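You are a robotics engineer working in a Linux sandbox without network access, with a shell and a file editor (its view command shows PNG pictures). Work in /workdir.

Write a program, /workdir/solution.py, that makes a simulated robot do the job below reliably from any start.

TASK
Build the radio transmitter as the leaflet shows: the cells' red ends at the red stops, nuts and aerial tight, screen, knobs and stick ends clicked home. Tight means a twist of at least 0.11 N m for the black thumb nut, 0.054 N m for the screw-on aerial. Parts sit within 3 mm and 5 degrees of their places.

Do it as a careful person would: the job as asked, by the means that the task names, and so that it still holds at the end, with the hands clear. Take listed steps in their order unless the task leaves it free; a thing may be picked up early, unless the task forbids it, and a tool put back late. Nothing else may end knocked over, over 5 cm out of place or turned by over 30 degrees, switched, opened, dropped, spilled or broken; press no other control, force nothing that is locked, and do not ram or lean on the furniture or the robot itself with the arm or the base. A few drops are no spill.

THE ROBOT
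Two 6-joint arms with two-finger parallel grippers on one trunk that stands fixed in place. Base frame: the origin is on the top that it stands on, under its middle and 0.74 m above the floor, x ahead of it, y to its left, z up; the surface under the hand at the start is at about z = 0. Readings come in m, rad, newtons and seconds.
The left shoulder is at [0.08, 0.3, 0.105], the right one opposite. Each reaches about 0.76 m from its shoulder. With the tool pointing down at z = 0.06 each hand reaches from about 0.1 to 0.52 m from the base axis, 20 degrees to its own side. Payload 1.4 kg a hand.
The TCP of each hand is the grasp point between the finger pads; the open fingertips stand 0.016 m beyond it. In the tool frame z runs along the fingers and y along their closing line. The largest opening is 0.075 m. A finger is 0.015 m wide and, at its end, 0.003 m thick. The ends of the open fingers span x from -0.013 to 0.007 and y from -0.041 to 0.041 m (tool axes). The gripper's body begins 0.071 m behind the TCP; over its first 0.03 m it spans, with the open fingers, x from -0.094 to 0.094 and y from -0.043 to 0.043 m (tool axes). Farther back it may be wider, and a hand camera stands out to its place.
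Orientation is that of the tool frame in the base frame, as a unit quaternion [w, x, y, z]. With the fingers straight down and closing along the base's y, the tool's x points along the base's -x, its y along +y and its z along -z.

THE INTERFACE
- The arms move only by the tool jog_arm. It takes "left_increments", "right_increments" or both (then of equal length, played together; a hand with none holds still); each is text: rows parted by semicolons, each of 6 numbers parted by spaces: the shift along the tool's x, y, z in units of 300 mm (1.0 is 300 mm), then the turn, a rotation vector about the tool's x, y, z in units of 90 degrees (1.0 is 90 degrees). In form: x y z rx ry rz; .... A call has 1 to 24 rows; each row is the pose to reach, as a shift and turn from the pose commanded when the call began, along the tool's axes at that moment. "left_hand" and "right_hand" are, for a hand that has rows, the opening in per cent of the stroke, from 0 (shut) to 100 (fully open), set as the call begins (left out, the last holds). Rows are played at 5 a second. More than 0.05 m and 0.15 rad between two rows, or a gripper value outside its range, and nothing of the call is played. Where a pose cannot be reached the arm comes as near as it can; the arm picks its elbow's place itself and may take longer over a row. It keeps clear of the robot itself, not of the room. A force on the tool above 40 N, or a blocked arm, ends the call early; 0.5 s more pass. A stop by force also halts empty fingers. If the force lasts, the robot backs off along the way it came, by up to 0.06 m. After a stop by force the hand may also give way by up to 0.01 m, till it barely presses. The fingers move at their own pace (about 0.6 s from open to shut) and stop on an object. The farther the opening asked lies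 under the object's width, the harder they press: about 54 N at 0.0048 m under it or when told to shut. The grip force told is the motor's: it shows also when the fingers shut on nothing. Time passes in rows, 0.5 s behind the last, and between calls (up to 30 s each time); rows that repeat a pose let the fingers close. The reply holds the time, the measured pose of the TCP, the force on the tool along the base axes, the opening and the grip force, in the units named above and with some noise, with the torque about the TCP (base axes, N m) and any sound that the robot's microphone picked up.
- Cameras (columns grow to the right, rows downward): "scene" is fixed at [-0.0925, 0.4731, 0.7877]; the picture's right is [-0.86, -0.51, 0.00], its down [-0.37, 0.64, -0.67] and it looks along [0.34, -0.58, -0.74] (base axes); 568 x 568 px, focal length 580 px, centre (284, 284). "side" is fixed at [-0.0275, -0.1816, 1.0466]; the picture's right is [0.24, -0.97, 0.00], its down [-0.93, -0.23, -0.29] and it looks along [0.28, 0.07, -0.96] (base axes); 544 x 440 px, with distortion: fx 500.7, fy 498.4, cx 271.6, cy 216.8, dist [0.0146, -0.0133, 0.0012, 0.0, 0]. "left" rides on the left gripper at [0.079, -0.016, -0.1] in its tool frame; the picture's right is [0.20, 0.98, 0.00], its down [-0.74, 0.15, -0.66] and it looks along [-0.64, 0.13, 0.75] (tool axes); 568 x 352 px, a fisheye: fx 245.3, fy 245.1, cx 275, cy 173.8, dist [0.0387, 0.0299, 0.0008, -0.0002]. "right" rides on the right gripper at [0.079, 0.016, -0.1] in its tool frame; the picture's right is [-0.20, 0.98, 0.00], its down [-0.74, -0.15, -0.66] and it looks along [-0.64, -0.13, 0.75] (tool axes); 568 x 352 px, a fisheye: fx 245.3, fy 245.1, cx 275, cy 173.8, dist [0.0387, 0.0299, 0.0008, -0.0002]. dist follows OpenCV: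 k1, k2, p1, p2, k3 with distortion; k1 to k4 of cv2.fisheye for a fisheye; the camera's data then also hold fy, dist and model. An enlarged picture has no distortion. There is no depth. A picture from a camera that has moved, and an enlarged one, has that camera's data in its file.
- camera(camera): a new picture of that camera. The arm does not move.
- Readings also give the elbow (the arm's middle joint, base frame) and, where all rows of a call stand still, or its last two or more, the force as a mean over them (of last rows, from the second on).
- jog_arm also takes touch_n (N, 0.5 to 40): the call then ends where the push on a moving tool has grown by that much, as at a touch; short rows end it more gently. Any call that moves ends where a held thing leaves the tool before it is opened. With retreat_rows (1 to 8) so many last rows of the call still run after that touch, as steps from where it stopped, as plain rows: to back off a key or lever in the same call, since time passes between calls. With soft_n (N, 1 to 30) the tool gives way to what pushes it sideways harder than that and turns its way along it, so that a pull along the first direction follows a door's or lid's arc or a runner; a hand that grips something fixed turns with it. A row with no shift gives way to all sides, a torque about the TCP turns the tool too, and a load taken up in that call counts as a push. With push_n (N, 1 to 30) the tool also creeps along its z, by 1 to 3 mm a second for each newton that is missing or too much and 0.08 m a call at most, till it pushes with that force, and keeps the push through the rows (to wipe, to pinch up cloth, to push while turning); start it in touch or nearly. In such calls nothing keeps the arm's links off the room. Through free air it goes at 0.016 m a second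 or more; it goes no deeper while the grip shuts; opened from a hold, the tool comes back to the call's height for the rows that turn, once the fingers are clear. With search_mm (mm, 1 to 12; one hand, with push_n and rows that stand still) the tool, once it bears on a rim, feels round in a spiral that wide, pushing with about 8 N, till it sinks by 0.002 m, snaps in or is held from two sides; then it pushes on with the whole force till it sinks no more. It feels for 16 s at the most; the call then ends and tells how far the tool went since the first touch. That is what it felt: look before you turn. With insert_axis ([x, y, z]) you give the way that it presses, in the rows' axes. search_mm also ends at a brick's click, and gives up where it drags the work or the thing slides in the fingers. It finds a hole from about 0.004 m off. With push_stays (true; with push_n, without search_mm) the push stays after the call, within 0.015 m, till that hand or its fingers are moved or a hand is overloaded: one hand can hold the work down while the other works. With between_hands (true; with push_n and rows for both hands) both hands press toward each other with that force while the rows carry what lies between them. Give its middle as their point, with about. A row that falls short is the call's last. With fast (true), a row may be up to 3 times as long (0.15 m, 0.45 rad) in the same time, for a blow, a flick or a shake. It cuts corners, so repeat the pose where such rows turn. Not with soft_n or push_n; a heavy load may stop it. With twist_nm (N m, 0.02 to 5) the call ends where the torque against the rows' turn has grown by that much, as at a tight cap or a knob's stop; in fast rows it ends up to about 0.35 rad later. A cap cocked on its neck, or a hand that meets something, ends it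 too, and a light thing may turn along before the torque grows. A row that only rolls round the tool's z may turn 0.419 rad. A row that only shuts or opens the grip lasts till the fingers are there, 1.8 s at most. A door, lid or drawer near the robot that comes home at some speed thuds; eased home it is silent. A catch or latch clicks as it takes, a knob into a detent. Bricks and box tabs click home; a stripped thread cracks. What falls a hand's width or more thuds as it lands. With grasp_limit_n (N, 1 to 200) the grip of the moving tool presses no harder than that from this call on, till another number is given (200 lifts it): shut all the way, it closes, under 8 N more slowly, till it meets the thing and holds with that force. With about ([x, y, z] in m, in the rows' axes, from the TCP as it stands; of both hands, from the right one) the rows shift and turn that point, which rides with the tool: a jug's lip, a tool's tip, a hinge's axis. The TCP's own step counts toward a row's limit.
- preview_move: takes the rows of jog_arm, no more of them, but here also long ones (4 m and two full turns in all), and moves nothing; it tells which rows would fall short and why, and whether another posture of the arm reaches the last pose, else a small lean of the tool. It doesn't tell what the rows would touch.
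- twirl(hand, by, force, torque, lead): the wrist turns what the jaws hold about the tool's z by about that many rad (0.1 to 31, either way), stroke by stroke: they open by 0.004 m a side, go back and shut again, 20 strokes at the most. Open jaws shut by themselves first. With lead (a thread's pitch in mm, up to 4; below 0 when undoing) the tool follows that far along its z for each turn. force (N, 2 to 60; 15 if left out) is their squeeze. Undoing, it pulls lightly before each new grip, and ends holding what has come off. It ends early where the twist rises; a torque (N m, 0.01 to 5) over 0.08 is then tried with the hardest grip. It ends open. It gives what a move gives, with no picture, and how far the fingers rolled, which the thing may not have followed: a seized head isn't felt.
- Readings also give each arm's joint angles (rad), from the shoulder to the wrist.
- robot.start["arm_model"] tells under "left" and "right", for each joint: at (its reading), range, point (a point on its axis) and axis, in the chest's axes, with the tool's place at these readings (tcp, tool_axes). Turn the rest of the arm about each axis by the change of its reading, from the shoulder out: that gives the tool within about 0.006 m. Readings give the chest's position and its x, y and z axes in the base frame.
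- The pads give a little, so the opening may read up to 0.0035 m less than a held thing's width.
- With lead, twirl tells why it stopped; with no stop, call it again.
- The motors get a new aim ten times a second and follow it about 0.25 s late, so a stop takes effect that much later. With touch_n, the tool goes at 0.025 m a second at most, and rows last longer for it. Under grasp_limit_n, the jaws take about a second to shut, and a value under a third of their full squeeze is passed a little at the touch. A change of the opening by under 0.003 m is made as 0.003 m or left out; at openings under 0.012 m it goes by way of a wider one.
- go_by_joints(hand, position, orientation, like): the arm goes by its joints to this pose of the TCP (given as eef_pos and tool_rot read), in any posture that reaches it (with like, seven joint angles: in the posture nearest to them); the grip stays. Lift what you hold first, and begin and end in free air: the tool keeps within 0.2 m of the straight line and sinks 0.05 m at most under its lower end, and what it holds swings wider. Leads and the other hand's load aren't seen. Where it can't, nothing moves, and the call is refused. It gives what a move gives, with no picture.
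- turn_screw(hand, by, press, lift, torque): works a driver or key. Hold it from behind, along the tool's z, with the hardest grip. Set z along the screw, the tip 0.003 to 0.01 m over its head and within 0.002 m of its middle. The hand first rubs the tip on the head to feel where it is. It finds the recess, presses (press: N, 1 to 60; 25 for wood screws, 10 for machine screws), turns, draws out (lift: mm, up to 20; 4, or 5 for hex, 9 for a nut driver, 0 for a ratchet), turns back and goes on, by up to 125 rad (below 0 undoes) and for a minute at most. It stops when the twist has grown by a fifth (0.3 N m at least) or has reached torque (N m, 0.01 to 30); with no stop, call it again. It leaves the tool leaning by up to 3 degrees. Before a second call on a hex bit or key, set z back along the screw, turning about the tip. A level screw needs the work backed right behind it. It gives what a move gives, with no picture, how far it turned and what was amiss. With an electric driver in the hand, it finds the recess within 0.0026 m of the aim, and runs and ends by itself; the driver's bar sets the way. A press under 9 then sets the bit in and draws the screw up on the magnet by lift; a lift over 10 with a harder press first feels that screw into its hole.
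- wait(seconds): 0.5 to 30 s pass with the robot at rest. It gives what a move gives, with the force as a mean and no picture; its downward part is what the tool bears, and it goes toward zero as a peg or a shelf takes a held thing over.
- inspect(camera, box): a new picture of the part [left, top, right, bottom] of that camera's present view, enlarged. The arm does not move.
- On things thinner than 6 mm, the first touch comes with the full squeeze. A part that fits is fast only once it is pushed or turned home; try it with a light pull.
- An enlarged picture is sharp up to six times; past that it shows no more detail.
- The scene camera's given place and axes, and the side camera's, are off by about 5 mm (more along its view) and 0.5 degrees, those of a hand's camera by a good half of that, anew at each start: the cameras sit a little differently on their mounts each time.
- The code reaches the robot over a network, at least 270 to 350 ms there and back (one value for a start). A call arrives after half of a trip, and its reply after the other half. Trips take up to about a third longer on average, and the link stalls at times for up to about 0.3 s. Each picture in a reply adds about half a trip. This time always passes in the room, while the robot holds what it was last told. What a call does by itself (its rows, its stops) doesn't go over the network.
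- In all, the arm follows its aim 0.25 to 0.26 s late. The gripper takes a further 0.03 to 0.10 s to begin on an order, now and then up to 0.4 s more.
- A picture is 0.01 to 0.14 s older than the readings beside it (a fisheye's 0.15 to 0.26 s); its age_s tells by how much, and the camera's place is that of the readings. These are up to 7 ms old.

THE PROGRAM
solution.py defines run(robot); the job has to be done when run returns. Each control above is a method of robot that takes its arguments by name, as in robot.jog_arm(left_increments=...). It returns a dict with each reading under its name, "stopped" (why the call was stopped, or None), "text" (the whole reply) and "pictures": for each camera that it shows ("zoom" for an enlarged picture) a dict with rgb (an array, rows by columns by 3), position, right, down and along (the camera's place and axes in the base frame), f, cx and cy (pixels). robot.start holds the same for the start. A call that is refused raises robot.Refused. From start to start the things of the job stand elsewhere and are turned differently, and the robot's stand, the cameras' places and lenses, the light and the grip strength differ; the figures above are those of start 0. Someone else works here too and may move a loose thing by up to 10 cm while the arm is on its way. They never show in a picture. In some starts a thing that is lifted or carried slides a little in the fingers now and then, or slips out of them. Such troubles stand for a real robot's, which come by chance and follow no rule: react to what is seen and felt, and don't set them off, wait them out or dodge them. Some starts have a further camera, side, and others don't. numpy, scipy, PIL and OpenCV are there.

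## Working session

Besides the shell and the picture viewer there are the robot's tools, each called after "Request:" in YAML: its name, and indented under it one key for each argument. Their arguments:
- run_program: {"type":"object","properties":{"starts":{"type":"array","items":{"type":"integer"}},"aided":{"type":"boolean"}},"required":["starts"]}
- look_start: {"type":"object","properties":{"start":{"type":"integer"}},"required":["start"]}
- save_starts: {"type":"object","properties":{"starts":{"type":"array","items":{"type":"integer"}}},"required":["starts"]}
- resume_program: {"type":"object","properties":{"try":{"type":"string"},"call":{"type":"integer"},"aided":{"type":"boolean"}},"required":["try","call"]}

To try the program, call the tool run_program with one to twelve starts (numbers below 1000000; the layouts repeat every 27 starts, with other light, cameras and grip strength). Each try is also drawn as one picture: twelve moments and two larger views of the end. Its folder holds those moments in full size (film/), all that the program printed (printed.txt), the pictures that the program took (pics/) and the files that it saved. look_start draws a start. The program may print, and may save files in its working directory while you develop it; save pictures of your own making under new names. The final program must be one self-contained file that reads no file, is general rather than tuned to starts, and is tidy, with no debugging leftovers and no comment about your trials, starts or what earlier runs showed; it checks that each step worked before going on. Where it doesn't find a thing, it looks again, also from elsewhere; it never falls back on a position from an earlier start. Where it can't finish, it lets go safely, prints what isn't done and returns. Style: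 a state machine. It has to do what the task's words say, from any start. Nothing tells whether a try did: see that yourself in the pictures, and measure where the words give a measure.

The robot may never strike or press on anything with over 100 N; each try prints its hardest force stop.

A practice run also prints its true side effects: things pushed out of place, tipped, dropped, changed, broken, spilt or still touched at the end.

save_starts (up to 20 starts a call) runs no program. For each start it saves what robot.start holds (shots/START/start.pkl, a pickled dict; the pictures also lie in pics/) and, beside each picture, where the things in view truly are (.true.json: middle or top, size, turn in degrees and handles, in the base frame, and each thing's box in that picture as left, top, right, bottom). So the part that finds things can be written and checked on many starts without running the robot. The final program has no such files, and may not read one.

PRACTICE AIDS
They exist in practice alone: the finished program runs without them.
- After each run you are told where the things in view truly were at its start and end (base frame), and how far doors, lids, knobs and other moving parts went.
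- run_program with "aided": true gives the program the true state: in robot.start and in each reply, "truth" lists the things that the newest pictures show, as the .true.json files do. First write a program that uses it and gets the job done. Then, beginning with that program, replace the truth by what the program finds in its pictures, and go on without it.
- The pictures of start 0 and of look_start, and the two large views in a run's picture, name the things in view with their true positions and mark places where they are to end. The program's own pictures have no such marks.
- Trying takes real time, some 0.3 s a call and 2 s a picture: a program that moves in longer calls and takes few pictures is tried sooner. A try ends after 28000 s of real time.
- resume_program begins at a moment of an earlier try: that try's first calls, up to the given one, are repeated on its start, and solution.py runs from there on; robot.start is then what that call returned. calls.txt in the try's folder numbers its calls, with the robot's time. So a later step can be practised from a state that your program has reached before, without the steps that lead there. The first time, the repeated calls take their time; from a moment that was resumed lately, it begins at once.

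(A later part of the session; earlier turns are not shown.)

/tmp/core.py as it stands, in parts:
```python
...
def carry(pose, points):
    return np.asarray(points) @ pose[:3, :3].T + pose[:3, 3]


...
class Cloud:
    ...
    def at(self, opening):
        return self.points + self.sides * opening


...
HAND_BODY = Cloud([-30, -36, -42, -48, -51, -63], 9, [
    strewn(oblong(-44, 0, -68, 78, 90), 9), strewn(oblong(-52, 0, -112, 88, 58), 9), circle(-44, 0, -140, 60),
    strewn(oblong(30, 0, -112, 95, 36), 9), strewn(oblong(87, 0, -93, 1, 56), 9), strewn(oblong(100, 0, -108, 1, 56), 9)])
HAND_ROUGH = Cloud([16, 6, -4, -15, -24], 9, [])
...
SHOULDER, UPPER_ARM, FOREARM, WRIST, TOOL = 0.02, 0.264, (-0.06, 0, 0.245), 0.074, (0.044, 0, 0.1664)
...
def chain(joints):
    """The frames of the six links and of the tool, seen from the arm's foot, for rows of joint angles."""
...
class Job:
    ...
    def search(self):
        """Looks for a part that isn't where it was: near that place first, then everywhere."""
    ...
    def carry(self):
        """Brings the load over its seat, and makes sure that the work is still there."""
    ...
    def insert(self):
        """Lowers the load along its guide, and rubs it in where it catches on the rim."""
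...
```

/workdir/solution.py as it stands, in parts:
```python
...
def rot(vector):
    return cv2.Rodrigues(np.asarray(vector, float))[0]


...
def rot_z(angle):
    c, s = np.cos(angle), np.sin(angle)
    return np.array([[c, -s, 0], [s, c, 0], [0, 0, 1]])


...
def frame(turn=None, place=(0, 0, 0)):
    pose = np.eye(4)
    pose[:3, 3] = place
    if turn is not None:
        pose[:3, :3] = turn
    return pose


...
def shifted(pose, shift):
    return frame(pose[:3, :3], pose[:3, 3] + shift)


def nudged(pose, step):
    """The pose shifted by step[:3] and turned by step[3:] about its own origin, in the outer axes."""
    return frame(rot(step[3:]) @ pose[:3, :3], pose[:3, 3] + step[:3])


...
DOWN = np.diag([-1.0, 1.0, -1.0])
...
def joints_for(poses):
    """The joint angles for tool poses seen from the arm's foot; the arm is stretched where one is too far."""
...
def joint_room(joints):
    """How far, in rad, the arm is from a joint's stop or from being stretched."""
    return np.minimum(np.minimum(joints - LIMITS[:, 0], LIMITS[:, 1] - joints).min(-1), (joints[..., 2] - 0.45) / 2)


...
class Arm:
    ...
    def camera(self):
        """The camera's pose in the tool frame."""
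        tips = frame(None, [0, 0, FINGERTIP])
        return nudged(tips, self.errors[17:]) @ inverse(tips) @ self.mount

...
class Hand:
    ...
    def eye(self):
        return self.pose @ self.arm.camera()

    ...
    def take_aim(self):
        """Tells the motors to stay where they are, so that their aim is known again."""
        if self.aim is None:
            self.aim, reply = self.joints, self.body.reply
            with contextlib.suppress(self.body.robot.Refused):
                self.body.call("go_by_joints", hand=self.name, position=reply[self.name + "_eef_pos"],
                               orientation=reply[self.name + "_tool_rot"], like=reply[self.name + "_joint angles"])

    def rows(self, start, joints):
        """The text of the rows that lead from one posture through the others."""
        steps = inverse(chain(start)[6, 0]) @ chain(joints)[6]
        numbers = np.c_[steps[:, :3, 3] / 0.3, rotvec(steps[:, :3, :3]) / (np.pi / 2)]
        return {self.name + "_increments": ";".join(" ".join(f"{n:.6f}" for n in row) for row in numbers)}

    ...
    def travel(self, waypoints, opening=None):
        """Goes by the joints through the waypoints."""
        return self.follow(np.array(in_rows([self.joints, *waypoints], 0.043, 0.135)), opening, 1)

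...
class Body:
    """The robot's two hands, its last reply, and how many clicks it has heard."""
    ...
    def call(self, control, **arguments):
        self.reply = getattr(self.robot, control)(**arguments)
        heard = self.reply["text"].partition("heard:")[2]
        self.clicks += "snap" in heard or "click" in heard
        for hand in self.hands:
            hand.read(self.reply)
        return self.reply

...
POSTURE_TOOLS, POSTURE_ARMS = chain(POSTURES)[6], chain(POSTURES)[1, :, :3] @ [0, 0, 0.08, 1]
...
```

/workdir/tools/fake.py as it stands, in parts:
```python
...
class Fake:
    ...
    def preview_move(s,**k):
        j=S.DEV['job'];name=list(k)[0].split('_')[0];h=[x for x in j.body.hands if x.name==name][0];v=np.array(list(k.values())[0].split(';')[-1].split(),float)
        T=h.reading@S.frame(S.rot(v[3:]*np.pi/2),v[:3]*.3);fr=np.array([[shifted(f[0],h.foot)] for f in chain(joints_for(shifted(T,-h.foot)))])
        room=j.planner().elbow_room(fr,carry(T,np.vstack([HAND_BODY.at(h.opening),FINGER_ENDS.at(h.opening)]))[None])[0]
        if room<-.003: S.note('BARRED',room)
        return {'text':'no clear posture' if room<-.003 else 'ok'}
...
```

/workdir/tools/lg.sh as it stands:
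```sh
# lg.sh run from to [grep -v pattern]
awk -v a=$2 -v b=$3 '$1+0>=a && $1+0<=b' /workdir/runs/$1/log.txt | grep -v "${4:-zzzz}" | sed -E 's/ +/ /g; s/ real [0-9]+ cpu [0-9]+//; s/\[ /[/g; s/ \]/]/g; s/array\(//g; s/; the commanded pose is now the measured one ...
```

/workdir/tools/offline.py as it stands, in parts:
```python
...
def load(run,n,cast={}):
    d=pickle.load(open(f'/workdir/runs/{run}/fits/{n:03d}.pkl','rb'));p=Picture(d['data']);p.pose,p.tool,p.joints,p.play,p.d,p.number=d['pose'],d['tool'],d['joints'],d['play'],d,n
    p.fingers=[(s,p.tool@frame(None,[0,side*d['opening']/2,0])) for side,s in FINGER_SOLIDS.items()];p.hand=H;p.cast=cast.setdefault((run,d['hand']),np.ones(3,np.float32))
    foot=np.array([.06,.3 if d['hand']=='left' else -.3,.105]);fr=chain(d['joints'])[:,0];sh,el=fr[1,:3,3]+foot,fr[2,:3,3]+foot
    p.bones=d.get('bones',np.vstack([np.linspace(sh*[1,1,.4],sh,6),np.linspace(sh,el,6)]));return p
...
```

```bash
cd /workdir; cp solution.py /tmp/sol_016.py; cat src/[a-g]_*.py > solution.py; cat >> solution.py <<'EOF'
def run(robot):
    f=open('log.txt','w')
    def P(*a): print(*a,file=f,flush=True)
    P(robot.start['text'],robot.start['stopped'])
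    for h in ('left','right'): robot.start.setdefault('pictures',{})[h]=robot.camera(camera=h)['pictures'][h]
    b=Body(robot);h=b.hands[1];np.set_printoptions(precision=3,suppress=True)
    P(h.joints,b.reply['right_joint angles'],robot.start['arm_model']['right'] if 'arm_model' in robot.start else '')
    h.take_aim();P(b.reply['text'][:100],h.joints)
    for j,d in((3,.15),(2,-.6),(5,-.6),(5,.6),(0,.4),(1,-.3)):
        path=np.array([h.aim+np.eye(6)[j]*d*s/8 for s in range(1,9)])
        P(j,d,robot.preview_move(**h.rows(h.aim,path))['text'][:700])
    path=np.array([h.aim+np.array([0,-.2,0,.2,0,0])*s/8 for s in range(1,9)])
    r=b.call('jog_arm',**h.rows(h.aim,path));P('JOG',r['stopped'],r['text'],h.joints,path[-1])
    r=b.call('jog_arm',right_increments='0 0 0 0 0 0;0 0 0 0 0 0');P('JOG0',r['stopped'],h.joints)
EOF
```

```text
(no output)
```

Request:
resume_program:
  try: "016_start4"
  call: 152
  aided: false

```text
start 4: the program ran to its end; ended at 324 s after 11 calls; force stops 0; side effects: tx screen is still touched; picture: runs/017_start4/film.png
truly, at the start (base frame, m): transmitter back shell middle [0.169, 0.12, 0.026], turned 156.0 degrees; transmitter face shell middle [0.403, 0.257, 0.019], turned 143.0 degrees; main board middle [0.226, 0.448, 0.019], turned 122.0 degrees; radio module middle [0.163, -0.194, 0.023], turned -138.0 degrees; red stick gimbal middle [0.248, 0.282, 0.025], turned 157.0 degrees; toggle unit middle [0.483, -0.039, 0.026], turned -69.0 degrees; green round cell middle [0.18, -0.103, 0.013], turned -67.0 degrees; blue stick gimbal middle [0.327, 0.065, 0.025], turned -81.0 degrees; toggle unit middle [0.2, -0.424, 0.026], turned 11.0 degrees; green round cell middle [0.225, -0.084, 0.013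], turned -67.0 degrees; display screen middle [0.344, -0.127, 0.01], turned 17.0 degrees; black thumb nut middle [0.244, -0.21, 0.009], turned -33.0 degrees; silver stick end middle [0.32, -0.307, 0.007], turned -75.0 degrees; yellow knob middle [0.441, -0.046, 0.008], turned 102.0 degrees; black thumb nut middle [0.258, -0.31, 0.009], turned -161.0 degrees; silver stick end middle [0.205, -0.36, 0.007], turned -166.0 degrees
truly, at the end (base frame, m): transmitter back shell middle [0.169, 0.12, 0.026], turned 156.0 degrees; transmitter face shell middle [0.403, 0.257, 0.019], turned 143.0 degrees; main board middle [0.181, 0.145, 0.033], turned 157.0 degrees; radio module middle [0.163, -0.194, 0.023], turned -138.0 degrees; red stick gimbal middle [0.191, 0.351, 0.025], turned 156.0 degrees; toggle unit middle [0.483, -0.039, 0.026], turned -69.0 degrees; green round cell middle [0.18, -0.103, 0.013], turned -67.0 degrees; blue stick gimbal middle [0.327, 0.065, 0.025], turned -81.0 degrees; toggle unit middle [0.2, -0.424, 0.026], turned 11.0 degrees; green round cell middle [0.225, -0.084, 0.013], turned -67.0 degrees; display screen middle [0.225, 0.079, 0.125], turned 134.0 degrees; black thumb nut middle [0.244, -0.21, 0.009], turned -33.0 degrees; silver stick end middle [0.32, -0.307, 0.007], turned -75.0 degrees; yellow knob middle [0.441, -0.046, 0.008], turned 102.0 degrees; black thumb nut middle [0.258, -0.31, 0.009], turned -161.0 degrees; silver stick end middle [0.205, -0.36, 0.007], turned -166.0 degrees
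```

```bash
cd /workdir; cut -c1-1100 runs/017_start4/log.txt | grep -v "^left\|^chest"
```

```text
time_s: 316.4
right_eef_pos: [0.223, 0.1171, 0.0914]
right_tool_rot: [-0.026, 0.918, -0.394, -0.028]
right_force: [-0.7, -1.3, -0.7]
right_torque: [0.01, 0.0, -0.05]
right_opening: 0.0229
right_grip_force: 53.5
right_joint angles: [1.265, 0.778, 0.0, 0.869, 1.436, 1.52, -1.063]
right_elbow: [0.1222, -0.1041, 0.293]
right hand out of reach, approached as far as the arm can: row 19 (row 19: the arm would meet the other arm; short by 0.023 m and 0.14 rad)
right joints allow a turn about the tool's z of: [0.0, -0.873]
[ 1.265  0.779  0.867  1.438 -0.051 -1.064] [1.265, 0.778, 0.0, 0.869, 1.436, 1.52, -1.063] {'at': [0.00716, 0.45361, 0.0, 1.28264, 1.42297, 1.56539, 0.00681], 'range': [[-2.58309, 3.01942], [-1.53589, 2.05949], [0.0, 0.0], [0.03491, 3.05433], [-1.53589, 1.53589], [0.03491, 3.10669], [-2.05949, 2.05949]], 'point': [[0.06, -0.3, -0.0409], [0.08, -0.2998, 0.0], [0.08, -0.2998, 0.0], [0.1957, -0.299, 0.2373], [0.4472, -0.2972, 0.2561], [0.4854, -0.2969, 0.1814], [0.4453, -0.297, 0.1469]], 'axis': [[0.0, 0.0, 1.0], [-0.0072, 1.0, 0.0], [0.0, 0.0, 0.0], [-0.0072, 1.0, 0.0], [-0.0072, 1.0, 0.0], [-0.9998, -0.0072, 0.0177], [-0.0177, 0.0053, -0.9998]], 'slides': [False, False, False, False, False, False, False], 'tcp': [0.399, -0.2963, 0.0167], 'tool_axes': [[-0.9998, -0.0003, 0.0177], [-0.0002, 1.0, 0.0053], [-0.0177, 0.0053, -0.9998]]}
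time_s: 318.4
l [ 1.264  0.78   0.865  1.439 -0.051 -1.064]
3 0.15 right hand would fall short: row 7, 8 (row 7: joint 4 at its end (1 is at the shoulder); short by 0.003 m and 0.017 rad; no clear posture reaches the last pose from here; it does with the tool turned by [0.175, -0.192, 0.0] rad about the base axes)
2 -0.6 right hand would fall short: row 1, 2, 3, 4, 5, 6, 7, 8 (row 1: the arm would meet the other arm; short by 0.01 m and 0.035 rad; another posture of the arm reaches the last pose)
5 -0.6 every row is in reach
5 0.6 every row is in reach
0 0.4 every row is in reach
1 -0.3 every row is in reach
JOG None time_s: 322.4
right_eef_pos: [0.2152, 0.0896, 0.1386]
right_tool_rot: [-0.035, 0.918, -0.395, -0.028]
right_force: [-1.6, -3.4, -2.8]
right_torque: [0.13, -0.03, -0.02]
right_opening: 0.0229
right_grip_force: 53.8
right_joint angles: [1.264, 0.639, 0.0, 0.913, 1.515, 1.52, -1.063]
right_elbow: [0.114, -0.131, 0.317]
right hand out of reach, approached as far as the arm can: row 6 (row 6: joint 4 at its end (1 is at the shoulder); short by 0.013 m and 0.0 rad)
right joints allow a turn about the tool's z of: [0.0, -0.873]
JOG0 None [ 1.265  0.64   0.909  1.515 -0.05  -1.062]
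```

```bash
cd /workdir; cat src/[a-i]_*.py > solution.py; cat >> solution.py <<'EOF'
import re,pickle
def run(robot):
    for h in ('left','right'): robot.start.setdefault('pictures',{})[h]=robot.camera(camera=h)['pictures'][h]
    b=Body(robot);L,R=b.hands;rng=np.random.default_rng(0);out=[]
    R.travel([np.array([1.2,.3,1.4,1.3,0,-1.])]);R.travel([np.array([.7,.2,1.5,1.3,0,0.])])
    tools=POSTURE_TOOLS[:,:3,3]+R.foot
    for park in ([.1,-.1,1.6,1.4,0,0],[.9,-.1,1.6,1.4,0,0],[1.3,.2,1.3,1.4,0,0]):
        L.travel([np.array(park)]);R.aim=None;R.take_aim()
        for i in range(70):
            while True:
                T=frame(rot([*rng.normal(0,.2,2),0])@rot_z(rng.uniform(0,7))@DOWN,[rng.uniform(.1,.36),rng.uniform(.13,.3),rng.uniform(.03,.15)]);q=joints_for(shifted(T,-R.foot))
                if joint_room(q)>.04: break
            mid=q-[0,0,0,0,0,0];T2=shifted(T,np.array([.03,-.2,0]));q0=joints_for(shifted(T2,-R.foot))
            path=np.vstack([np.linspace(R.aim,q0,5)[1:],np.linspace(q0,q,21)[1:]])
            try: t=robot.preview_move(**R.rows(R.aim,path))['text']
            except robot.Refused as e: t='refused'
            out.append((L.joints,L.opening,R.opening,path,t))
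    pickle.dump(out,open('oracle.pkl','wb'))
EOF
```

```text
(no output)
```

Request:
resume_program:
  try: "016_start4"
  call: 152
  aided: false

```text
start 4: the program ran to its end; ended at 404 s after 222 calls; force stops 0; side effects: tx screen is still touched; picture: runs/018_start4/film.png
truly, at the start (base frame, m): transmitter back shell middle [0.169, 0.12, 0.026], turned 156.0 degrees; transmitter face shell middle [0.403, 0.257, 0.019], turned 143.0 degrees; main board middle [0.226, 0.448, 0.019], turned 122.0 degrees; radio module middle [0.163, -0.194, 0.023], turned -138.0 degrees; red stick gimbal middle [0.248, 0.282, 0.025], turned 157.0 degrees; toggle unit middle [0.483, -0.039, 0.026], turned -69.0 degrees; green round cell middle [0.18, -0.103, 0.013], turned -67.0 degrees; blue stick gimbal middle [0.327, 0.065, 0.025], turned -81.0 degrees; toggle unit middle [0.2, -0.424, 0.026], turned 11.0 degrees; green round cell middle [0.225, -0.084, 0.013], turned -67.0 degrees; display screen middle [0.344, -0.127, 0.01], turned 17.0 degrees; black thumb nut middle [0.244, -0.21, 0.009], turned -33.0 degrees; silver stick end middle [0.32, -0.307, 0.007], turned -75.0 degrees; yellow knob middle [0.441, -0.046, 0.008], turned 102.0 degrees; black thumb nut middle [0.258, -0.31, 0.009], turned -161.0 degrees; silver stick end middle [0.205, -0.36, 0.007], turned -166.0 degrees
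truly, at the end (base frame, m): transmitter back shell middle [0.169, 0.12, 0.026], turned 156.0 degrees; transmitter face shell middle [0.403, 0.257, 0.019], turned 143.0 degrees; main board middle [0.181, 0.145, 0.033], turned 157.0 degrees; radio module middle [0.163, -0.194, 0.023], turned -138.0 degrees; red stick gimbal middle [0.191, 0.351, 0.025], turned 156.0 degrees; toggle unit middle [0.483, -0.039, 0.026], turned -69.0 degrees; green round cell middle [0.18, -0.103, 0.013], turned -67.0 degrees; blue stick gimbal middle [0.327, 0.065, 0.025], turned -81.0 degrees; toggle unit middle [0.2, -0.424, 0.026], turned 11.0 degrees; green round cell middle [0.225, -0.084, 0.013], turned -67.0 degrees; display screen middle [0.306, -0.106, 0.133], turned 41.0 degrees; black thumb nut middle [0.244, -0.21, 0.009], turned -33.0 degrees; silver stick end middle [0.32, -0.307, 0.007], turned -75.0 degrees; yellow knob middle [0.441, -0.046, 0.008], turned 102.0 degrees; black thumb nut middle [0.258, -0.31, 0.009], turned -161.0 degrees; silver stick end middle [0.205, -0.36, 0.007], turned -166.0 degrees
```

```bash
cd /workdir; export OMP_NUM_THREADS=1 OPENBLAS_NUM_THREADS=1; cat src/[a-y]_*.py > /tmp/core.py; cat > tools/oracle.py <<'EOF'
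import sys,re,pickle;sys.path.insert(0,'/tmp')
from core import *
np.set_printoptions(precision=2,suppress=True,linewidth=200)
D=pickle.load(open('/workdir/runs/018_start4/oracle.pkl','rb'))
FL,FR=np.array([.06,.3,.105]),np.array([.06,-.3,.105])
def parts(q,foot,op):
    f=chain(q)[:,0].copy();f[:,:3,3]+=foot;sh,el,wr,ne=(f[i,:3,3] for i in(1,2,3,4));be=el+f[2,:3,0]*FOREARM[0]+f[2,:3,2]*.06;L=lambda a,b:np.linspace(a,b,25)
    return dict(base=L(foot*[1,1,0],foot),upper=L(sh,el),fore=np.vstack([L(el,be),L(be,wr)]),wrist=L(wr,ne),hand=carry(f[6],np.vstack([HAND_BODY.at(op),HAND_ROUGH.at(op)])))
if __name__=='__main__':
  rows=[]
  for qL,oL,oR,path,t in D:
    m=re.search(r'\(row (\d+): ([^;]*);',t);A=parts(qL,FL,oL);T={k:cKDTree(v) for k,v in A.items()}
    def ds(q):
        B=parts(q,FR,oR);return {a+'>'+b:T[b].query(B[a])[0].min()*1e3 for a in('fore','wrist','hand') for b in A}
    if m and 'other arm' in m.group(2):
        r=int(m.group(1))-1
        if r>4: d=ds(path[r]);e=ds(path[r-1]);k=sorted(d,key=d.get)[:3];rows.append((round(qL[0],1),'HIT',' '.join('%s %.0f(%.0f)'%(x,d[x],e[x]) for x in k)))
    elif m: rows.append((round(qL[0],1),'oth',m.group(2)))
    elif t!='refused':
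        d=ds(path[-1]);k=sorted(d,key=d.get)[:2];rows.append((round(qL[0],1),'ok',' '.join('%s %.0f'%(x,d[x]) for x in k)))
  import collections;print(collections.Counter(r[:2] for r in rows))
  for p in(.1,.9,1.3):
    for r in [r for r in rows if r[0]==p and r[1]=='HIT'][:13]: print(*r)
    for r in sorted([r for r in rows if r[0]==p and r[1]=='ok'],key=lambda r:float(r[2].split()[1]))[:5]: print(*r)
EOF
python tools/oracle.py
```

```text
Counter({(np.float64(1.3), 'ok'): 68, (np.float64(0.9), 'ok'): 63, (np.float64(0.1), 'ok'): 57, (np.float64(0.1), 'oth'): 9, (np.float64(0.9), 'HIT'): 5, (np.float64(0.1), 'HIT'): 4, (np.float64(0.9), 'oth'): 2, (np.float64(1.3), 'HIT'): 1, (np.float64(1.3), 'oth'): 1})
0.1 HIT hand>upper 73(80) hand>base 83(91) hand>hand 114(113)
0.1 HIT hand>upper 56(64) hand>hand 88(87) hand>fore 117(120)
0.1 HIT hand>upper 45(53) hand>base 51(60) hand>hand 86(93)
0.1 HIT hand>upper 50(50) hand>base 74(81) hand>hand 78(79)
0.1 ok hand>hand 44 hand>wrist 128
0.1 ok hand>upper 53 hand>hand 77
0.1 ok hand>upper 54 hand>base 63
0.1 ok hand>hand 55 hand>upper 117
0.1 ok hand>hand 55 wrist>hand 106
0.9 HIT hand>upper 67(74) hand>base 97(105) wrist>upper 131(138)
0.9 HIT hand>base 68(75) hand>upper 78(85) wrist>upper 127(134)
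0.9 HIT hand>base 44(53) hand>upper 48(56) wrist>upper 131(139)
0.9 HIT hand>upper 32(40) hand>base 62(70) wrist>upper 171(179)
0.9 HIT hand>base 43(51) hand>upper 50(58) wrist>upper 128(136)
0.9 ok hand>upper 39 hand>base 82
0.9 ok hand>base 49 hand>upper 55
0.9 ok hand>upper 60 hand>base 87
0.9 ok hand>base 64 hand>upper 73
0.9 ok hand>base 74 hand>upper 82
1.3 HIT hand>base 31(37) hand>upper 49(55) wrist>upper 129(135)
1.3 ok hand>base 53 hand>upper 65
1.3 ok hand>base 55 hand>upper 63
1.3 ok hand>base 58 hand>upper 66
1.3 ok hand>base 63 hand>upper 74
1.3 ok hand>base 64 hand>upper 69
```

```bash
cd /workdir; export OMP_NUM_THREADS=1 OPENBLAS_NUM_THREADS=1; grep "travel left" runs/016_start4/log.txt | awk '$1<152' | tail -2; grep "travel left" runs/016_start4/log.txt | awk '$1<908' | tail -2; cat > /tmp/o2.py <<'EOF'
import sys;sys.path.insert(0,'/workdir/tools')
from oracle import *
print(D[0][0]);import collections;print(collections.Counter(re.search(r'\(row (\d+): ([^;]*);',t).group(2) for *_,t in D if 'row ' in t and '(' in t))
A=parts(np.array([.1,-.1,1.6,1.4,0,.3]),FL,.03);T={k:cKDTree(v) for k,v in A.items()}
for q in ([1.265,0.779,0.867,1.438,-0.051,-1.064],[1.35,0.89,0.67,1.49,-0.05,0.71]):
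    B=parts(np.array(q),FR,.02);d={a+'>'+b:T[b].query(B[a])[0].min()*1e3 for a in('fore','wrist','hand') for b in A};print([(k,round(d[k])) for k in sorted(d,key=d.get)[:4]])
EOF
python /tmp/o2.py; grep -n "left_joint" runs/017_start4/log.txt | head -2
```

```text
 129  281.8    travel left 5 q [-0.8  -0.09  2.1   1.16 -0.01 -0.41] left [-0.99  1.6   1.59  0.13 -0.3   0.26]
 141  298.5    travel left 3 q [ 0.1  -0.1   1.6   1.4  -0.   -0.42] left [ 0.03 -0.63  0.34 -0.01 -0.24 -0.31]
 707 1092.6    travel left 3 q [-0.93 -0.06  1.95  1.27 -0.   -0.53] left [-0.91  3.65 -0.7   0.48  0.04  0.19]
 724 1119.3    travel left 2 q [ 0.1  -0.11  1.61  1.4  -0.   -0.5 ] left [ 1.95 -0.57 -0.3  -0.1   0.07 -0.21]
[ 0.1 -0.1  1.6  1.4 -0.  -0. ]
Counter({'the arm would meet the other arm': 10, 'joint 6 at its end (1 is at the shoulder)': 9, "the arm would meet the robot's body": 3})
[('hand>hand', 141), ('hand>upper', 148), ('hand>base', 164), ('wrist>hand', 178)]
[('hand>upper', 109), ('hand>hand', 118), ('hand>base', 132), ('wrist>hand', 165)]
8:left_joint angles: [-0.103, -0.096, 0.0, 1.595, 1.403, 1.573, 0.421]
40:left_joint angles: [-0.103, -0.096, 0.0, 1.595, 1.403, 1.573, 0.421]
```

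```bash
cd /workdir; cat src/[a-i]_*.py > solution.py; cat >> solution.py <<'EOF'
import re,pickle
def run(robot):
    f=open('log.txt','w')
    def P(*a): print(*a,file=f,flush=True)
    for h in ('left','right'): robot.start.setdefault('pictures',{})[h]=robot.camera(camera=h)['pictures'][h]
    b=Body(robot);L,R=b.hands;rng=np.random.default_rng(0);out=[];np.set_printoptions(precision=2,suppress=True)
    R.take_aim();T0=chain(R.aim)[6,0]
    for park in (None,[.1,-.1,1.6,1.4,0,0],[.1,-.1,1.6,1.4,0,.5],[.5,-.1,1.6,1.4,0,0],[1.0,-.1,1.6,1.4,0,0]):
        if park: L.travel([np.array(park)])
        P('left',L.joints,L.reading[:3,3])
        for d in ([0,.06,0,0,0,0],[.06,0,0,0,0,0],[-.1,0,0,0,0,0],[0,0,-.06,0,0,0],[0,0,.04,0,0,0],[0,0,0,0,0,.8],[0,0,0,0,0,-.8],[-.052,.04,-.004,0,0,.4]):
            path=joints_for(np.array([nudged(T0,np.array(d)*s/12) for s in range(1,13)]))
            t=robot.preview_move(**R.rows(R.aim,path))['text'];m=re.search(r'\((row \d+: [^;]*);',t);P('  ',d,m.group(1) if m else 'ok')
EOF
```

```text
(no output)
```

Request:
resume_program:
  try: "016_start4"
  call: 152
  aided: false

```text
start 4: the program ran to its end; ended at 341 s after 48 calls; force stops 0; side effects: tx screen is still touched; picture: runs/019_start4/film.png
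truly, at the start (base frame, m): transmitter back shell middle [0.169, 0.12, 0.026], turned 156.0 degrees; transmitter face shell middle [0.403, 0.257, 0.019], turned 143.0 degrees; main board middle [0.226, 0.448, 0.019], turned 122.0 degrees; radio module middle [0.163, -0.194, 0.023], turned -138.0 degrees; red stick gimbal middle [0.248, 0.282, 0.025], turned 157.0 degrees; toggle unit middle [0.483, -0.039, 0.026], turned -69.0 degrees; green round cell middle [0.18, -0.103, 0.013], turned -67.0 degrees; blue stick gimbal middle [0.327, 0.065, 0.025], turned -81.0 degrees; toggle unit middle [0.2, -0.424, 0.026], turned 11.0 degrees; green round cell middle [0.225, -0.084, 0.013], turned -67.0 degrees; display screen middle [0.344, -0.127, 0.01], turned 17.0 degrees; black thumb nut middle [0.244, -0.21, 0.009], turned -33.0 degrees; silver stick end middle [0.32, -0.307, 0.007], turned -75.0 degrees; yellow knob middle [0.441, -0.046, 0.008], turned 102.0 degrees; black thumb nut middle [0.258, -0.31, 0.009], turned -161.0 degrees; silver stick end middle [0.205, -0.36, 0.007], turned -166.0 degrees
truly, at the end (base frame, m): transmitter back shell middle [0.169, 0.12, 0.026], turned 156.0 degrees; transmitter face shell middle [0.403, 0.257, 0.019], turned 143.0 degrees; main board middle [0.181, 0.145, 0.033], turned 157.0 degrees; radio module middle [0.163, -0.194, 0.023], turned -138.0 degrees; red stick gimbal middle [0.191, 0.351, 0.025], turned 156.0 degrees; toggle unit middle [0.483, -0.039, 0.026], turned -69.0 degrees; green round cell middle [0.18, -0.103, 0.013], turned -67.0 degrees; blue stick gimbal middle [0.327, 0.065, 0.025], turned -81.0 degrees; toggle unit middle [0.2, -0.424, 0.026], turned 11.0 degrees; green round cell middle [0.225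, -0.084, 0.013], turned -67.0 degrees; display screen middle [0.233, 0.106, 0.078], turned 134.0 degrees; black thumb nut middle [0.244, -0.21, 0.009], turned -33.0 degrees; silver stick end middle [0.32, -0.307, 0.007], turned -75.0 degrees; yellow knob middle [0.441, -0.046, 0.008], turned 102.0 degrees; black thumb nut middle [0.258, -0.31, 0.009], turned -161.0 degrees; silver stick end middle [0.205, -0.36, 0.007], turned -166.0 degrees
```

```bash
cd /workdir; cat runs/019_start4/log.txt
```

```text
left [ 0.1  -0.1   1.6   1.4  -0.   -0.42] [0.31 0.31 0.2 ]
   [0, 0.06, 0, 0, 0, 0] row 1: the arm would meet the other arm
   [0.06, 0, 0, 0, 0, 0] row 2: the arm would meet the other arm
   [-0.1, 0, 0, 0, 0, 0] ok
   [0, 0, -0.06, 0, 0, 0] ok
   [0, 0, 0.04, 0, 0, 0] row 8: joint 4 at its end (1 is at the shoulder)
   [0, 0, 0, 0, 0, 0.8] ok
   [0, 0, 0, 0, 0, -0.8] row 2: the arm would meet the other arm
   [-0.052, 0.04, -0.004, 0, 0, 0.4] row 2: the arm would meet the other arm
left [ 0.1 -0.1  1.6  1.4 -0.  -0. ] [0.31 0.32 0.2 ]
   [0, 0.06, 0, 0, 0, 0] row 5: joint 4 at its end (1 is at the shoulder)
   [0.06, 0, 0, 0, 0, 0] row 12: joint 4 at its end (1 is at the shoulder)
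   [-0.1, 0, 0, 0, 0, 0] ok
   [0, 0, -0.06, 0, 0, 0] ok
   [0, 0, 0.04, 0, 0, 0] row 8: joint 4 at its end (1 is at the shoulder)
   [0, 0, 0, 0, 0, 0.8] ok
   [0, 0, 0, 0, 0, -0.8] ok
   [-0.052, 0.04, -0.004, 0, 0, 0.4] ok
left [ 0.1  -0.09  1.6   1.4   0.    0.5 ] [0.31 0.35 0.2 ]
   [0, 0.06, 0, 0, 0, 0] row 5: joint 4 at its end (1 is at the shoulder)
   [0.06, 0, 0, 0, 0, 0] row 12: joint 4 at its end (1 is at the shoulder)
   [-0.1, 0, 0, 0, 0, 0] ok
   [0, 0, -0.06, 0, 0, 0] ok
   [0, 0, 0.04, 0, 0, 0] row 8: joint 4 at its end (1 is at the shoulder)
   [0, 0, 0, 0, 0, 0.8] ok
   [0, 0, 0, 0, 0, -0.8] ok
   [-0.052, 0.04, -0.004, 0, 0, 0.4] ok
left [ 0.5  -0.1   1.61  1.4  -0.01  0.01] [0.28 0.42 0.2 ]
   [0, 0.06, 0, 0, 0, 0] row 5: joint 4 at its end (1 is at the shoulder)
   [0.06, 0, 0, 0, 0, 0] row 12: joint 4 at its end (1 is at the shoulder)
   [-0.1, 0, 0, 0, 0, 0] ok
   [0, 0, -0.06, 0, 0, 0] ok
   [0, 0, 0.04, 0, 0, 0] row 8: joint 4 at its end (1 is at the shoulder)
   [0, 0, 0, 0, 0, 0.8] ok
   [0, 0, 0, 0, 0, -0.8] ok
   [-0.052, 0.04, -0.004, 0, 0, 0.4] ok
left [ 1.   -0.1   1.6   1.4  -0.   -0.01] [0.19 0.51 0.2 ]
   [0, 0.06, 0, 0, 0, 0] row 5: joint 4 at its end (1 is at the shoulder)
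   [0.06, 0, 0, 0, 0, 0] row 12: joint 4 at its end (1 is at the shoulder)
   [-0.1, 0, 0, 0, 0, 0] ok
   [0, 0, -0.06, 0, 0, 0] ok
   [0, 0, 0.04, 0, 0, 0] row 8: joint 4 at its end (1 is at the shoulder)
   [0, 0, 0, 0, 0, 0.8] ok
   [0, 0, 0, 0, 0, -0.8] ok
   [-0.052, 0.04, -0.004, 0, 0, 0.4] ok
```

```bash
cd /workdir; bash tools/lg.sh 016_start4 1168 1230 "take_aim\|glide" 170; echo; bash tools/lg.sh 016_start13 333 372 "take_aim" 220
```

```text
1168 rub [-1.05 0.11 9.94 -0.24 0.43 -0.47]
1169 pic 226 load aerial True 0.601 off [-0.08 0.02 0.11 -0.19 -0.02 -0.05] 
1169 pic 226 locate face shell True 0.798 319 moved [0.24 0.38 -0.17 0.08 0.03 -0.15] z 18.3 tilt 0.13
1169 guide module 0.0 0 [0. 0. 0. 0. 0. 0.]
1169 == retry aerial pat 0.92 h 10.2
1171 == carry aerial pat 0.86
1172 travel right 3 q [1.19 0.54 1.26 1.33 -0.06 0.13] left [-0.37 -1.47 -0.96 -0.29 0.24 -0.17]
1173 pic 227 load aerial True 0.607 off [-0.18 0.13 0.13 -0.32 -0.22 -0.04] 
1173 pic 227 locate face shell True 0.795 479 moved [0.46 -0.14 0.37 0.02 -0.14 0.12] z 18.7 tilt 0.11
1173 guide module 0.714 47 [0.18 -0.13 0.01 0.01 0. -0.]
1173 == align aerial pat 0.86
1176 pic 228 load aerial True 0.621 off [-0.16 0.04 0.15 -0.22 -0.1 -0.04] 
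1176 pic 228 locate face shell True 0.799 347 moved [0.08 -0.08 -0.17 0.03 0. 0.05] z 18.5 tilt 0.09
1176 guide module 0.0 5 [0. 0. 0. 0. 0. 0.]
1180 == insert aerial pat 0.86
1182 press 2.5 [0.82 0.45 12.26 0.43 -0.3 0.08]
1183 rub [0.72 0.75 12.24 0.06 -0.13 -0.08]
1184 pic 229 load aerial True 0.6 off [-0.09 0.08 0.12 -0.33 0.04 -0.04] 
1184 pic 229 locate face shell True 0.795 345 moved [-1. 0.31 -0.21 0.03 0.02 0.23] z 18.3 tilt 0.06
1184 guide module 0.0 6 [0. 0. 0. 0. 0. 0.]
1184 == retry aerial pat 0.86 h 12.5
1186 == carry aerial pat 0.80
1187 travel right 3 q [1.19 0.54 1.27 1.33 -0.06 0.13] left [-0.83 -0.55 0.9 0.03 -0.02 0.13]
1188 pic 230 load aerial True 0.604 off [-0.23 0.15 0.15 -0.42 -0.31 -0.04] 
1188 pic 230 locate face shell True 0.818 475 moved [0.12 -0.15 0.28 0.02 -0.07 -0.25] z 18.6 tilt 0.12
1188 guide module 0.698 46 [0.28 -0.21 0.01 0.01 0.01 -0.]
1188 == align aerial pat 0.80
1191 pic 231 load aerial True 0.602 off [-0.1 0.12 0.1 -0.4 -0.02 -0.04] 
1191 pic 231 locate face shell True 0.746 269 moved [0.01 -0.56 -0.46 0.01 0.11 0.03] z 18.1 tilt 0.02
1191 guide module 0.0 3 [0. 0. 0. 0. 0. 0.]
1195 == insert aerial pat 0.80
1197 press 2.5 [0.57 0.38 12.28 0.71 -0.23 0.07]
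1198 rub [-0.03 0.49 12.36 0.65 -0.17 -0.5]
1199 pic 232 load aerial True 0.604 off [-0.16 0.1 0.12 -0.41 -0.15 -0.05] 
1199 pic 232 locate face shell True 0.805 346 moved [-0.44 0.69 -0.19 -0. 0.01 0.12] z 17.9 tilt 0.01
1199 guide module 0.0 1 [0. 0. 0. 0. 0. 0.]
1199 == retry aerial pat 0.80 h 12.5
1201 == put_aside aerial pat 0.74
1201 == set_down aerial pat 0.69
1202 travel right 5 q [0.69 0.19 1.94 1. -0.04 -0.01] left [-0.62 0.97 0.46 0.07 0.5 -0.19]
1203 pic 233 load aerial True 0.549 off [-0.06 0.05 0.07 -0.35 -0.08 -0.05] 
1209 pic 234 locate aerial True 0.505 355 moved [-0.39 -1.14 -0.12 0.03 -0.03 1.27] z 4.9 tilt 0.30
1209 == choose aerial pat 0.69
1209 plan aerial [0.26 -0.14 0.03] 2 0.0s [('right', 0, '', 15, 29, 0.0, [0.26, -0.14, 0.])), ('right', 0, '', 15, 29, 0.01, [0.19, 0.03, 0.04]))]
1209 == approach aerial pat 0.67
1213 travel right 4 q [0.69 0.12 1.88 1.1 -0.05 -0.03] left [-1.46 -0.87 0.5 -0.01 -0.13 -0.01]
1214 pic 235 locate aerial True 0.49 355 moved [0.62 1.27 -0.15 -0.03 -0.07 0.1] z 4.7 tilt 0.30
1214 merit 0.612
1214 == grasp aerial pat 0.67
1219 jog_arm right {'right_hand': 0.0} F [-0.1, 0.0, 0.7] T 0.02 op 0.015 53.9 
1221 pic 236 load aerial True 0.538 off [-0.84 0.66 1.51 -0.85 -2.43 -0.04] SLID
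1221 == carry aerial pat 0.67
1222 travel right 5 q [1.25 0.54 1.27 1.32 -0.03 -0.16] left [0.88 -0.95 2.16 0.09 -0.1 0.11]
1223 pic 237 load aerial True 0.594 off [0.11 0.18 0.03 -0.32 0.59 -0.03] 
1223 pic 237 locate face shell True 0.844 365 moved [0.76 -0.54 0.25 0.01 -0.01 -0.23] z 18.1 tilt 0.02
1223 guide module 0.728 46 [-0.43 -0.09 -0. 0.01 -0.02 -0.01]
1223 == align aerial pat 0.67
1225 pic 238 load aerial True 0.624 off [0.1 0.16 0.03 -0.25 0.53 -0.03] 
1225 pic 238 locate face shell True 0.85 283 moved [0.77 0.51 0.23 0.01 -0.11 -0.] z 18.4 tilt 0.13
1225 guide module 0.0 0 [0. 0. 0. 0. 0. 0.]
1229 == insert aerial pat 0.67

333 pic 92 locate back shell True 0.752 571 moved [-0.46 -0.13 0.07 0.01 -0.01 0.] z 0.1 tilt 0.07
333 seated? module 0.721 [0.04 0.63 1.02 0.04 -0.31 -0.01]
333 == choose red gimbal pat 1.00
333 plan red gimbal [0.48 0.1 0.04] 2 0.3s [('left', -20, '', 42, 56, 0.13, [0.49, 0.1 , 0.01])), ('left', -20, '', 42, 56, 0.11, [0.24, 0.04, 0.]))]
333 == approach red gimbal pat 0.97
334 travel right 3 q [-0.1 -0.1 1.61 1.4 0. 0.13] left [0.88 -0.27 2. 0. -0.18 0.18]
338 travel left 2 q [-0.44 0.57 1.25 0.94 -0.07 -0.19] left [-1.49 1.84 -2.69 0.05 0.52 0.15]
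339 pic 93 locate red gimbal True 0.917 700 moved [-3.24 -7.76 -2.59 -1.34 0.45 -0.33] z 9.5 tilt 2.53
339 merit 0.94
339 == choose red gimbal pat 0.97
339 plan red gimbal [0.48 0.1 0.03] 2 0.4s [('left', -20, '', 42, 56, 0.13, [0.48, 0.1 , 0.01])), ('left', -20, '', 42, 56, 0.11, [0.24, 0.04, 0.]))]
339 == approach red gimbal pat 0.95
343 travel left 3 q [-0.45 0.57 1.26 0.93 -0.04 -0.2] left [-1.14 -0.39 -1.74 0.12 -0.02 -0.23]
344 pic 94 locate red gimbal True 0.908 700 moved [-0.55 -1.24 0.07 -0.28 0.11 -0.05] z 9.6 tilt 2.70
344 merit 0.933
344 == grasp red gimbal pat 0.95
345 glide [-1.98 -2.2 -27.68] left [-0.15 -0.84 0.47 -0.03 -0.04 -0.]
346 glide [-0.15 -0.84 -13.53] left [0.12 -0.82 -0.1 0.1 0.06 0.05]
347 glide [0.12 -0.82 -0.1] left [0.09 -0.27 0.51 -0.12 -0.1 -0.05]
348 jog_arm left {'left_hand': 0.0} F [0.1, -0.1, 0.0] T 0.0 op 0.041 55.5 
349 glide [0. 0. 25.] left [0.81 0.13 3.67 -0.16 -0.56 0.06]
350 pic 95 load red gimbal True 0.852 off [0.72 0.08 -0.06 -0.01 -0.02 0.03] 
350 == set_down red gimbal pat 0.95
351 travel left 7 q [-0.96 0.05 2.06 0.69 -0.05 -0.17] left [-0.04 -0.14 -3.17 0.17 0.19 0.16]
352 pic 96 load red gimbal True 0.841 off [0.79 0.04 -0.07 0.04 0.03 0.1] 
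353 glide [-0.45 -0.47 -20.17] left [0.35 -0.97 -7.58 -0.09 -0.15 0.09]
354 glide [0. 0. 30.] left [-0.18 -1.44 1.53 -0.07 0.05 0.08]
354 == reroute red gimbal pat 0.95
354 == put_aside red gimbal pat 0.92
354 == set_down red gimbal pat 0.87
355 travel left 6 q [-0.75 0.06 2.06 0.68 0.02 0.03] left [0.93 -0.12 0.35 -0.1 -0.27 0.09]
356 pic 97 load red gimbal True 0.848 off [0.76 0.04 -0.06 0.03 0. 0.09] 
357 glide [1.3 0.3 -16.64] left [1.15 -0.62 -7.29 0.08 -0.61 -0.17]
358 glide [0. 0. 30.] left [-0.36 -0.68 0.33 0.01 0.01 0.]
358 == reroute red gimbal pat 0.87
358 == put_aside red gimbal pat 0.84
358 == set_down red gimbal pat 0.79
359 travel left 6 q [-0.75 -0.18 2.28 0.71 0.02 0.03] left [-0.39 0.15 -2.59 -0.06 0.23 -0.09]
360 pic 98 load red gimbal True 0.841 off [0.76 0.03 -0.06 0.06 0. 0.1] 
361 glide [-0.6 -0.07 -19.59] left [0.39 0.67 -7.09 0.13 -0.25 0.01]
362 glide [0. 0. 30.] left [0.58 -1.41 1.04 -0.09 0.06 0.05]
362 == reroute red gimbal pat 0.79
362 == put_aside red gimbal pat 0.76
362 == set_down red gimbal pat 0.71
363 travel left 6 q [-0.57 0.15 1.96 0.7 0.08 0.2] left [-0.51 0.5 1.1 -0.24 -0.36 0.19]
364 pic 99 load red gimbal True 0.841 off [0.78 0.07 -0.07 -0.04 0.02 0.02] 
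365 glide [-0.17 0.97 -15.9] left [0.01 0.55 -6.76 0.04 -0.25 -0.16]
366 glide [0. 0. 30.] left [-0.12 0.24 1.96 -0.08 -0.19 0.01]
366 == reroute red gimbal pat 0.71
366 == put_aside red gimbal pat 0.68
366 == set_down red gimbal pat 0.63
367 travel left 6 q [-1. -0.2 2.29 0.71 -0.06 -0.21] left [1.08 0.86 -1.97 0.39 -0.07 -0.07]
368 pic 100 load red gimbal True 0.837 off [0.78 0.02 -0.07 0.07 0.01 0.08] 
369 glide [0.71 0.61 -18.98] left [1.32 -0.06 -7.2 0.14 -0.24 0.02]
370 glide [0. 0. 30.] left [0.1 0.02 1.45 0.13 -0.04 0.11]
370 == reroute red gimbal pat 0.63
370 == put_aside red gimbal pat 0.60
370 == set_down red gimbal pat 0.55
371 travel left 6 q [-0.52 -0.08 2.2 0.7 0.09 0.24] left [0.48 -0.61 0.54 -0.2 -0.16 -0.1]
372 pic 101 load red gimbal True 0.839 off [0.8 0.06 -0.07 -0.02 0.01 -0.01] 
```

```bash
cd /workdir; cat tools/mo.py; bash tools/lg.sh 016_start13 0 70 "take_aim\|travel right" 150 | head -50; bash tools/lg.sh 016_start4 1101 1348 "zz" 150 | grep "aerial True\|press 2.5"
```

```text
"""mo.py run n n n ... : montage of overlays"""
import sys,cv2,numpy as np
ims=[]
for a in sys.argv[2:]:
    run=sys.argv[1]
    if ':' in a: run,a=a.split(':')
    im=cv2.imread(f'/workdir/runs/{run}/fits/{int(a):03d}.jpg');cv2.putText(im,a,(4,16),0,.6,(0,255,255),2);ims.append(im)
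c=3 if len(ims)!=4 else 2
while len(ims)%c and len(ims)>c: ims.append(0*ims[0])
cv2.imwrite('/workdir/view/m.jpg',np.vstack([np.hstack(ims[i:i+c]) for i in range(0,len(ims),c)]),[1,88])
0 == wake board pat 1.00
4 travel left 1 q [0.1 -0.1 1.6 1.4 -0. -0.] left [1.01 -0.75 -1.68 -0.15 0.18 -0.06]
5 trim left 0.521 [0. 0. 0. 0. 0. 0.]
8 trim right 0.917 [-5.27 -0.44 2.15 -0.34 -0. 0.19]
10 find back shell 4 4.4s 0.59 [0.157, -0.12] z1.0 0.59 [0.182, -0.144] z1.0
10 find face shell 4 0.0s
11 travel left 1 q [-0.77 0.23 0.96 1.41 -0.3 -1.82] left [0.29 0.48 1.73 0.11 -0.23 0.35]
13 travel left 1 q [0.29 -0.31 1.92 1.29 0.83 -1.15] left [0.01 0.59 0.48 -0.07 0.23 -0.05]
15 travel left 1 q [-0.15 -0.19 1.81 0.54 0.67 -1.13] left [-0.77 -0.34 3.14 -0.21 -0.88 -0.1]
16 sweep [3, 4, 5] wall -0.586
16 find back shell 3 1.6s
16 find face shell 3 1.0s 0.88 [0.425, -0.077] z1.0
16 == calibrate board pat 1.00
17 travel left 1 q [-0.62 0.2 1.38 0.65 0.05 -1.64] left [-0.22 0.71 -0.83 0.2 0.29 -0.]
18 pic 6 locate face shell True 0.961 700 moved [-12.25 -8.43 -1.97 -0.99 1.37 -0.82] z 14.4 tilt 1.70
19 travel left 1 q [-0.45 0.23 1.4 0.57 0.31 -1.93] left [-1.16 -0.41 1.26 -0.04 -0.17 -0.09]
20 pic 7 locate face shell True 0.969 700 moved [2. 3.59 0.63 -0.19 -0.07 -0.06] z 15.0 tilt 1.90
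21 travel left 1 q [-0.98 0.29 1.36 0.66 -0.55 -1.93] left [-0.08 1.36 -0.69 0.22 -0.05 0.02]
22 pic 8 locate face shell True 0.931 700 moved [-4.17 -7.75 -4.28 -0.1 1.11 0.46] z 10.7 tilt 1.71
23 travel left 1 q [-0.98 0.29 1.36 0.66 -0.55 -1.93] left [-1.4 0.06 0.78 -0.21 -0.05 -0.03]
24 pic 9 locate face shell True 0.934 700 moved [0.61 0.3 -0.7 0.11 -0. -0.02] z 10.0 tilt 1.60
25 travel left 1 q [-0.74 0.32 1.24 1.22 0.15 -1.79] left [-0.61 0.79 2.5 -0.14 0.01 0.01]
26 pic 10 locate face shell True 0.921 700 moved [4.66 -0.35 5.72 -0.53 -0.65 0.12] z 15.7 tilt 2.20
27 travel left 1 q [-0.69 0.37 1.28 0.63 -0.14 -1.83] left [0.77 -0.86 1.3 -0.16 -0.6 0.1]
28 pic 11 locate face shell True 0.967 700 moved [-2.34 4.06 -2.68 0.33 0.19 -0.27] z 13.0 tilt 1.83
29 travel left 1 q [-0.77 0.61 0.76 1.02 0.48 -0.84] left [-0.03 -0.17 0.14 -0.01 0.33 -0.08]
30 pic 12 locate face shell True 0.942 700 moved [3.68 1.95 -2.74 0.12 -0.79 0.02] z 10.3 tilt 2.03
31 travel left 1 q [-0.69 0.36 1.29 0.62 -0.14 -1.84] left [0.28 -0.35 0.9 0.05 -0.1 -0.13]
32 pic 13 locate face shell True 0.969 700 moved [-3.11 -1.79 3.3 -0.25 0.47 -0.] z 13.6 tilt 2.04
33 travel left 2 q [0.1 -0.11 1.61 1.39 -0. -0.5] left [0.17 -0.15 -0.01 -0.06 0.32 -0.2]
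35 pic 14 locate face shell True 0.971 700 moved [11.62 4.31 -9.86 0.13 -0.07 0.39] z 3.7 tilt 1.94
37 pic 15 locate face shell True 0.891 700 moved [-8. 7.92 -3.77 1.73 0.71 0.35] z -0.0 tilt 0.08
40 pic 16 locate face shell True 0.866 700 moved [-1.58 -0.37 -0.1 -0. -0.07 0.07] z -0.1 tilt 0.07
43 pic 17 locate face shell True 0.898 700 moved [0.95 -2.25 -0.23 0.17 -0.15 -0.23] z -0.2 tilt 0.23
45 pic 18 locate face shell True 0.939 700 moved [0.11 -0.31 -0.17 0.09 -0.06 -0.05] z -0.2 tilt 0.11
48 pic 19 locate face shell True 0.885 700 moved [-0.79 0.09 0.03 0. -0.13 0.] z 0.0 tilt 0.13
50 pic 20 locate face shell True 0.893 700 moved [0.36 -0.77 0.23 0.21 0.1 0.16] z 0.2 tilt 0.23
52 pic 21 locate face shell True 0.891 700 moved [0.55 0.21 -0.08 -0.05 0.05 0.01] z -0.1 tilt 0.07
52 == survey board pat 1.00
69 travel left 1 q [0. -0.09 1.65 1.24 0.22 -1.09] left [0.07 0.12 0.04 -0.05 -0.27 -0.02]
1107 pic 213 locate aerial True 0.674 318 moved [0.21 -1.44 -0.68 -1. 1.16 0.16] z 7.9 tilt 94.84
1112 pic 214 load aerial True 0.591 off [0.14 0.01 0.07 0.1 -0.25 -0.34] 
1114 pic 215 load aerial True 0.592 off [0.18 -0.02 0.1 0.08 -0.34 -0.36] 
1120 pic 216 locate aerial True 0.631 316 moved [-1.75 -2.62 0.05 1.69 -1.87 4.99] z 10.7 tilt 90.66
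1126 pic 217 locate aerial True 0.705 354 moved [6.25 4.42 -0.79 2.47 -1.99 1.55] z 9.9 tilt 87.49
1133 pic 218 load aerial True 0.556 off [1.77 -1.17 -0.3 0.44 -0.1 0.51] SLID
1136 pic 219 load aerial True 0.501 off [0.17 0.48 -0.03 -0.6 0.47 -0.43] 
1142 pic 220 locate aerial True 0.58 217 moved [0.2 0.3 0.27 -0.02 -0.01 0.31] z 7.2 tilt 1.23
1148 pic 221 locate aerial True 0.556 351 moved [-0.52 -2.76 -0.14 0.03 -0.05 -0.69] z 7.1 tilt 1.18
1153 pic 222 load aerial True 0.548 off [0.17 0.62 1.56 0.39 -2.18 -0.05] SLID
1155 pic 223 load aerial True 0.612 off [-0.08 0.12 0.15 -0.23 0.07 -0.03] 
1158 pic 224 load aerial True 0.607 off [-0.03 -0.01 0.11 -0.09 0.06 -0.04] 
1161 pic 225 load aerial True 0.587 off [-0.06 0.01 0.09 -0.11 -0.01 -0.03] 
1167 press 2.5 [-1.11 -0.36 9.71 -0.08 0.4 -0.24]
1169 pic 226 load aerial True 0.601 off [-0.08 0.02 0.11 -0.19 -0.02 -0.05] 
1173 pic 227 load aerial True 0.607 off [-0.18 0.13 0.13 -0.32 -0.22 -0.04] 
1176 pic 228 load aerial True 0.621 off [-0.16 0.04 0.15 -0.22 -0.1 -0.04] 
1182 press 2.5 [0.82 0.45 12.26 0.43 -0.3 0.08]
1184 pic 229 load aerial True 0.6 off [-0.09 0.08 0.12 -0.33 0.04 -0.04] 
1188 pic 230 load aerial True 0.604 off [-0.23 0.15 0.15 -0.42 -0.31 -0.04] 
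1191 pic 231 load aerial True 0.602 off [-0.1 0.12 0.1 -0.4 -0.02 -0.04] 
1197 press 2.5 [0.57 0.38 12.28 0.71 -0.23 0.07]
1199 pic 232 load aerial True 0.604 off [-0.16 0.1 0.12 -0.41 -0.15 -0.05] 
1203 pic 233 load aerial True 0.549 off [-0.06 0.05 0.07 -0.35 -0.08 -0.05] 
1209 pic 234 locate aerial True 0.505 355 moved [-0.39 -1.14 -0.12 0.03 -0.03 1.27] z 4.9 tilt 0.30
1214 pic 235 locate aerial True 0.49 355 moved [0.62 1.27 -0.15 -0.03 -0.07 0.1] z 4.7 tilt 0.30
1221 pic 236 load aerial True 0.538 off [-0.84 0.66 1.51 -0.85 -2.43 -0.04] SLID
1223 pic 237 load aerial True 0.594 off [0.11 0.18 0.03 -0.32 0.59 -0.03] 
1225 pic 238 load aerial True 0.624 off [0.1 0.16 0.03 -0.25 0.53 -0.03] 
1231 press 2.5 [-0.81 -0.68 8.02 -0.05 0.29 0.11]
1233 pic 239 load aerial True 0.606 off [0.09 0.13 0.03 -0.19 0.47 -0.02] 
1237 pic 240 load aerial True 0.621 off [0.06 0.16 0.06 -0.23 0.51 -0.03] 
1240 pic 241 load aerial True 0.619 off [0.09 0.13 0.02 -0.15 0.48 -0.02] 
1246 press 2.5 [-0.7 0.61 8.18 -0.03 0.32 -0.08]
1248 pic 242 load aerial True 0.606 off [0.1 0.11 0.03 -0.08 0.5 -0.02] 
1252 pic 243 load aerial True 0.593 off [0.03 0.12 0.07 -0.12 0.38 -0.02] 
1254 pic 244 load aerial True 0.622 off [0.11 0.1 0.06 -0.07 0.55 -0.01] 
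1260 press 2.5 [0.71 -0.29 10.62 0.31 -0.27 -0.19]
1262 pic 245 load aerial True 0.6 off [0.21 0.1 0.06 -0.04 0.79 -0.02] 
1266 pic 246 load aerial True 0.526 off [0.25 0.05 -0.01 0.08 0.62 0.01] 
1272 pic 247 locate aerial True 0.587 355 moved [-0.22 -0.39 0.01 -0.06 -0.13 -0.22] z 3.1 tilt 0.31
1277 pic 248 locate aerial True 0.57 357 moved [0.53 0.29 -0.01 -0.09 -0.13 0.09] z 3.1 tilt 0.46
1283 pic 249 load aerial True 0.528 off [-0.92 0.17 3.58 -0.2 0.72 0.03] SLID
1285 pic 250 load aerial True 0.61 off [-0.08 -0.06 0.11 0.05 0.1 0.02] 
1287 pic 251 load aerial True 0.63 off [-0.09 -0.09 0.1 0.08 0.2 0.02] 
1290 pic 252 load aerial True 0.626 off [0.04 -0.08 0.05 0.05 0.32 0.04] 
1295 press 2.5 [-0.18 -0.77 4.35 0.01 -0. -0.]
```

```bash
cd /workdir; python tools/mo.py 016_start4 217 218 220 221 223 250
```

```text
(no output)
```

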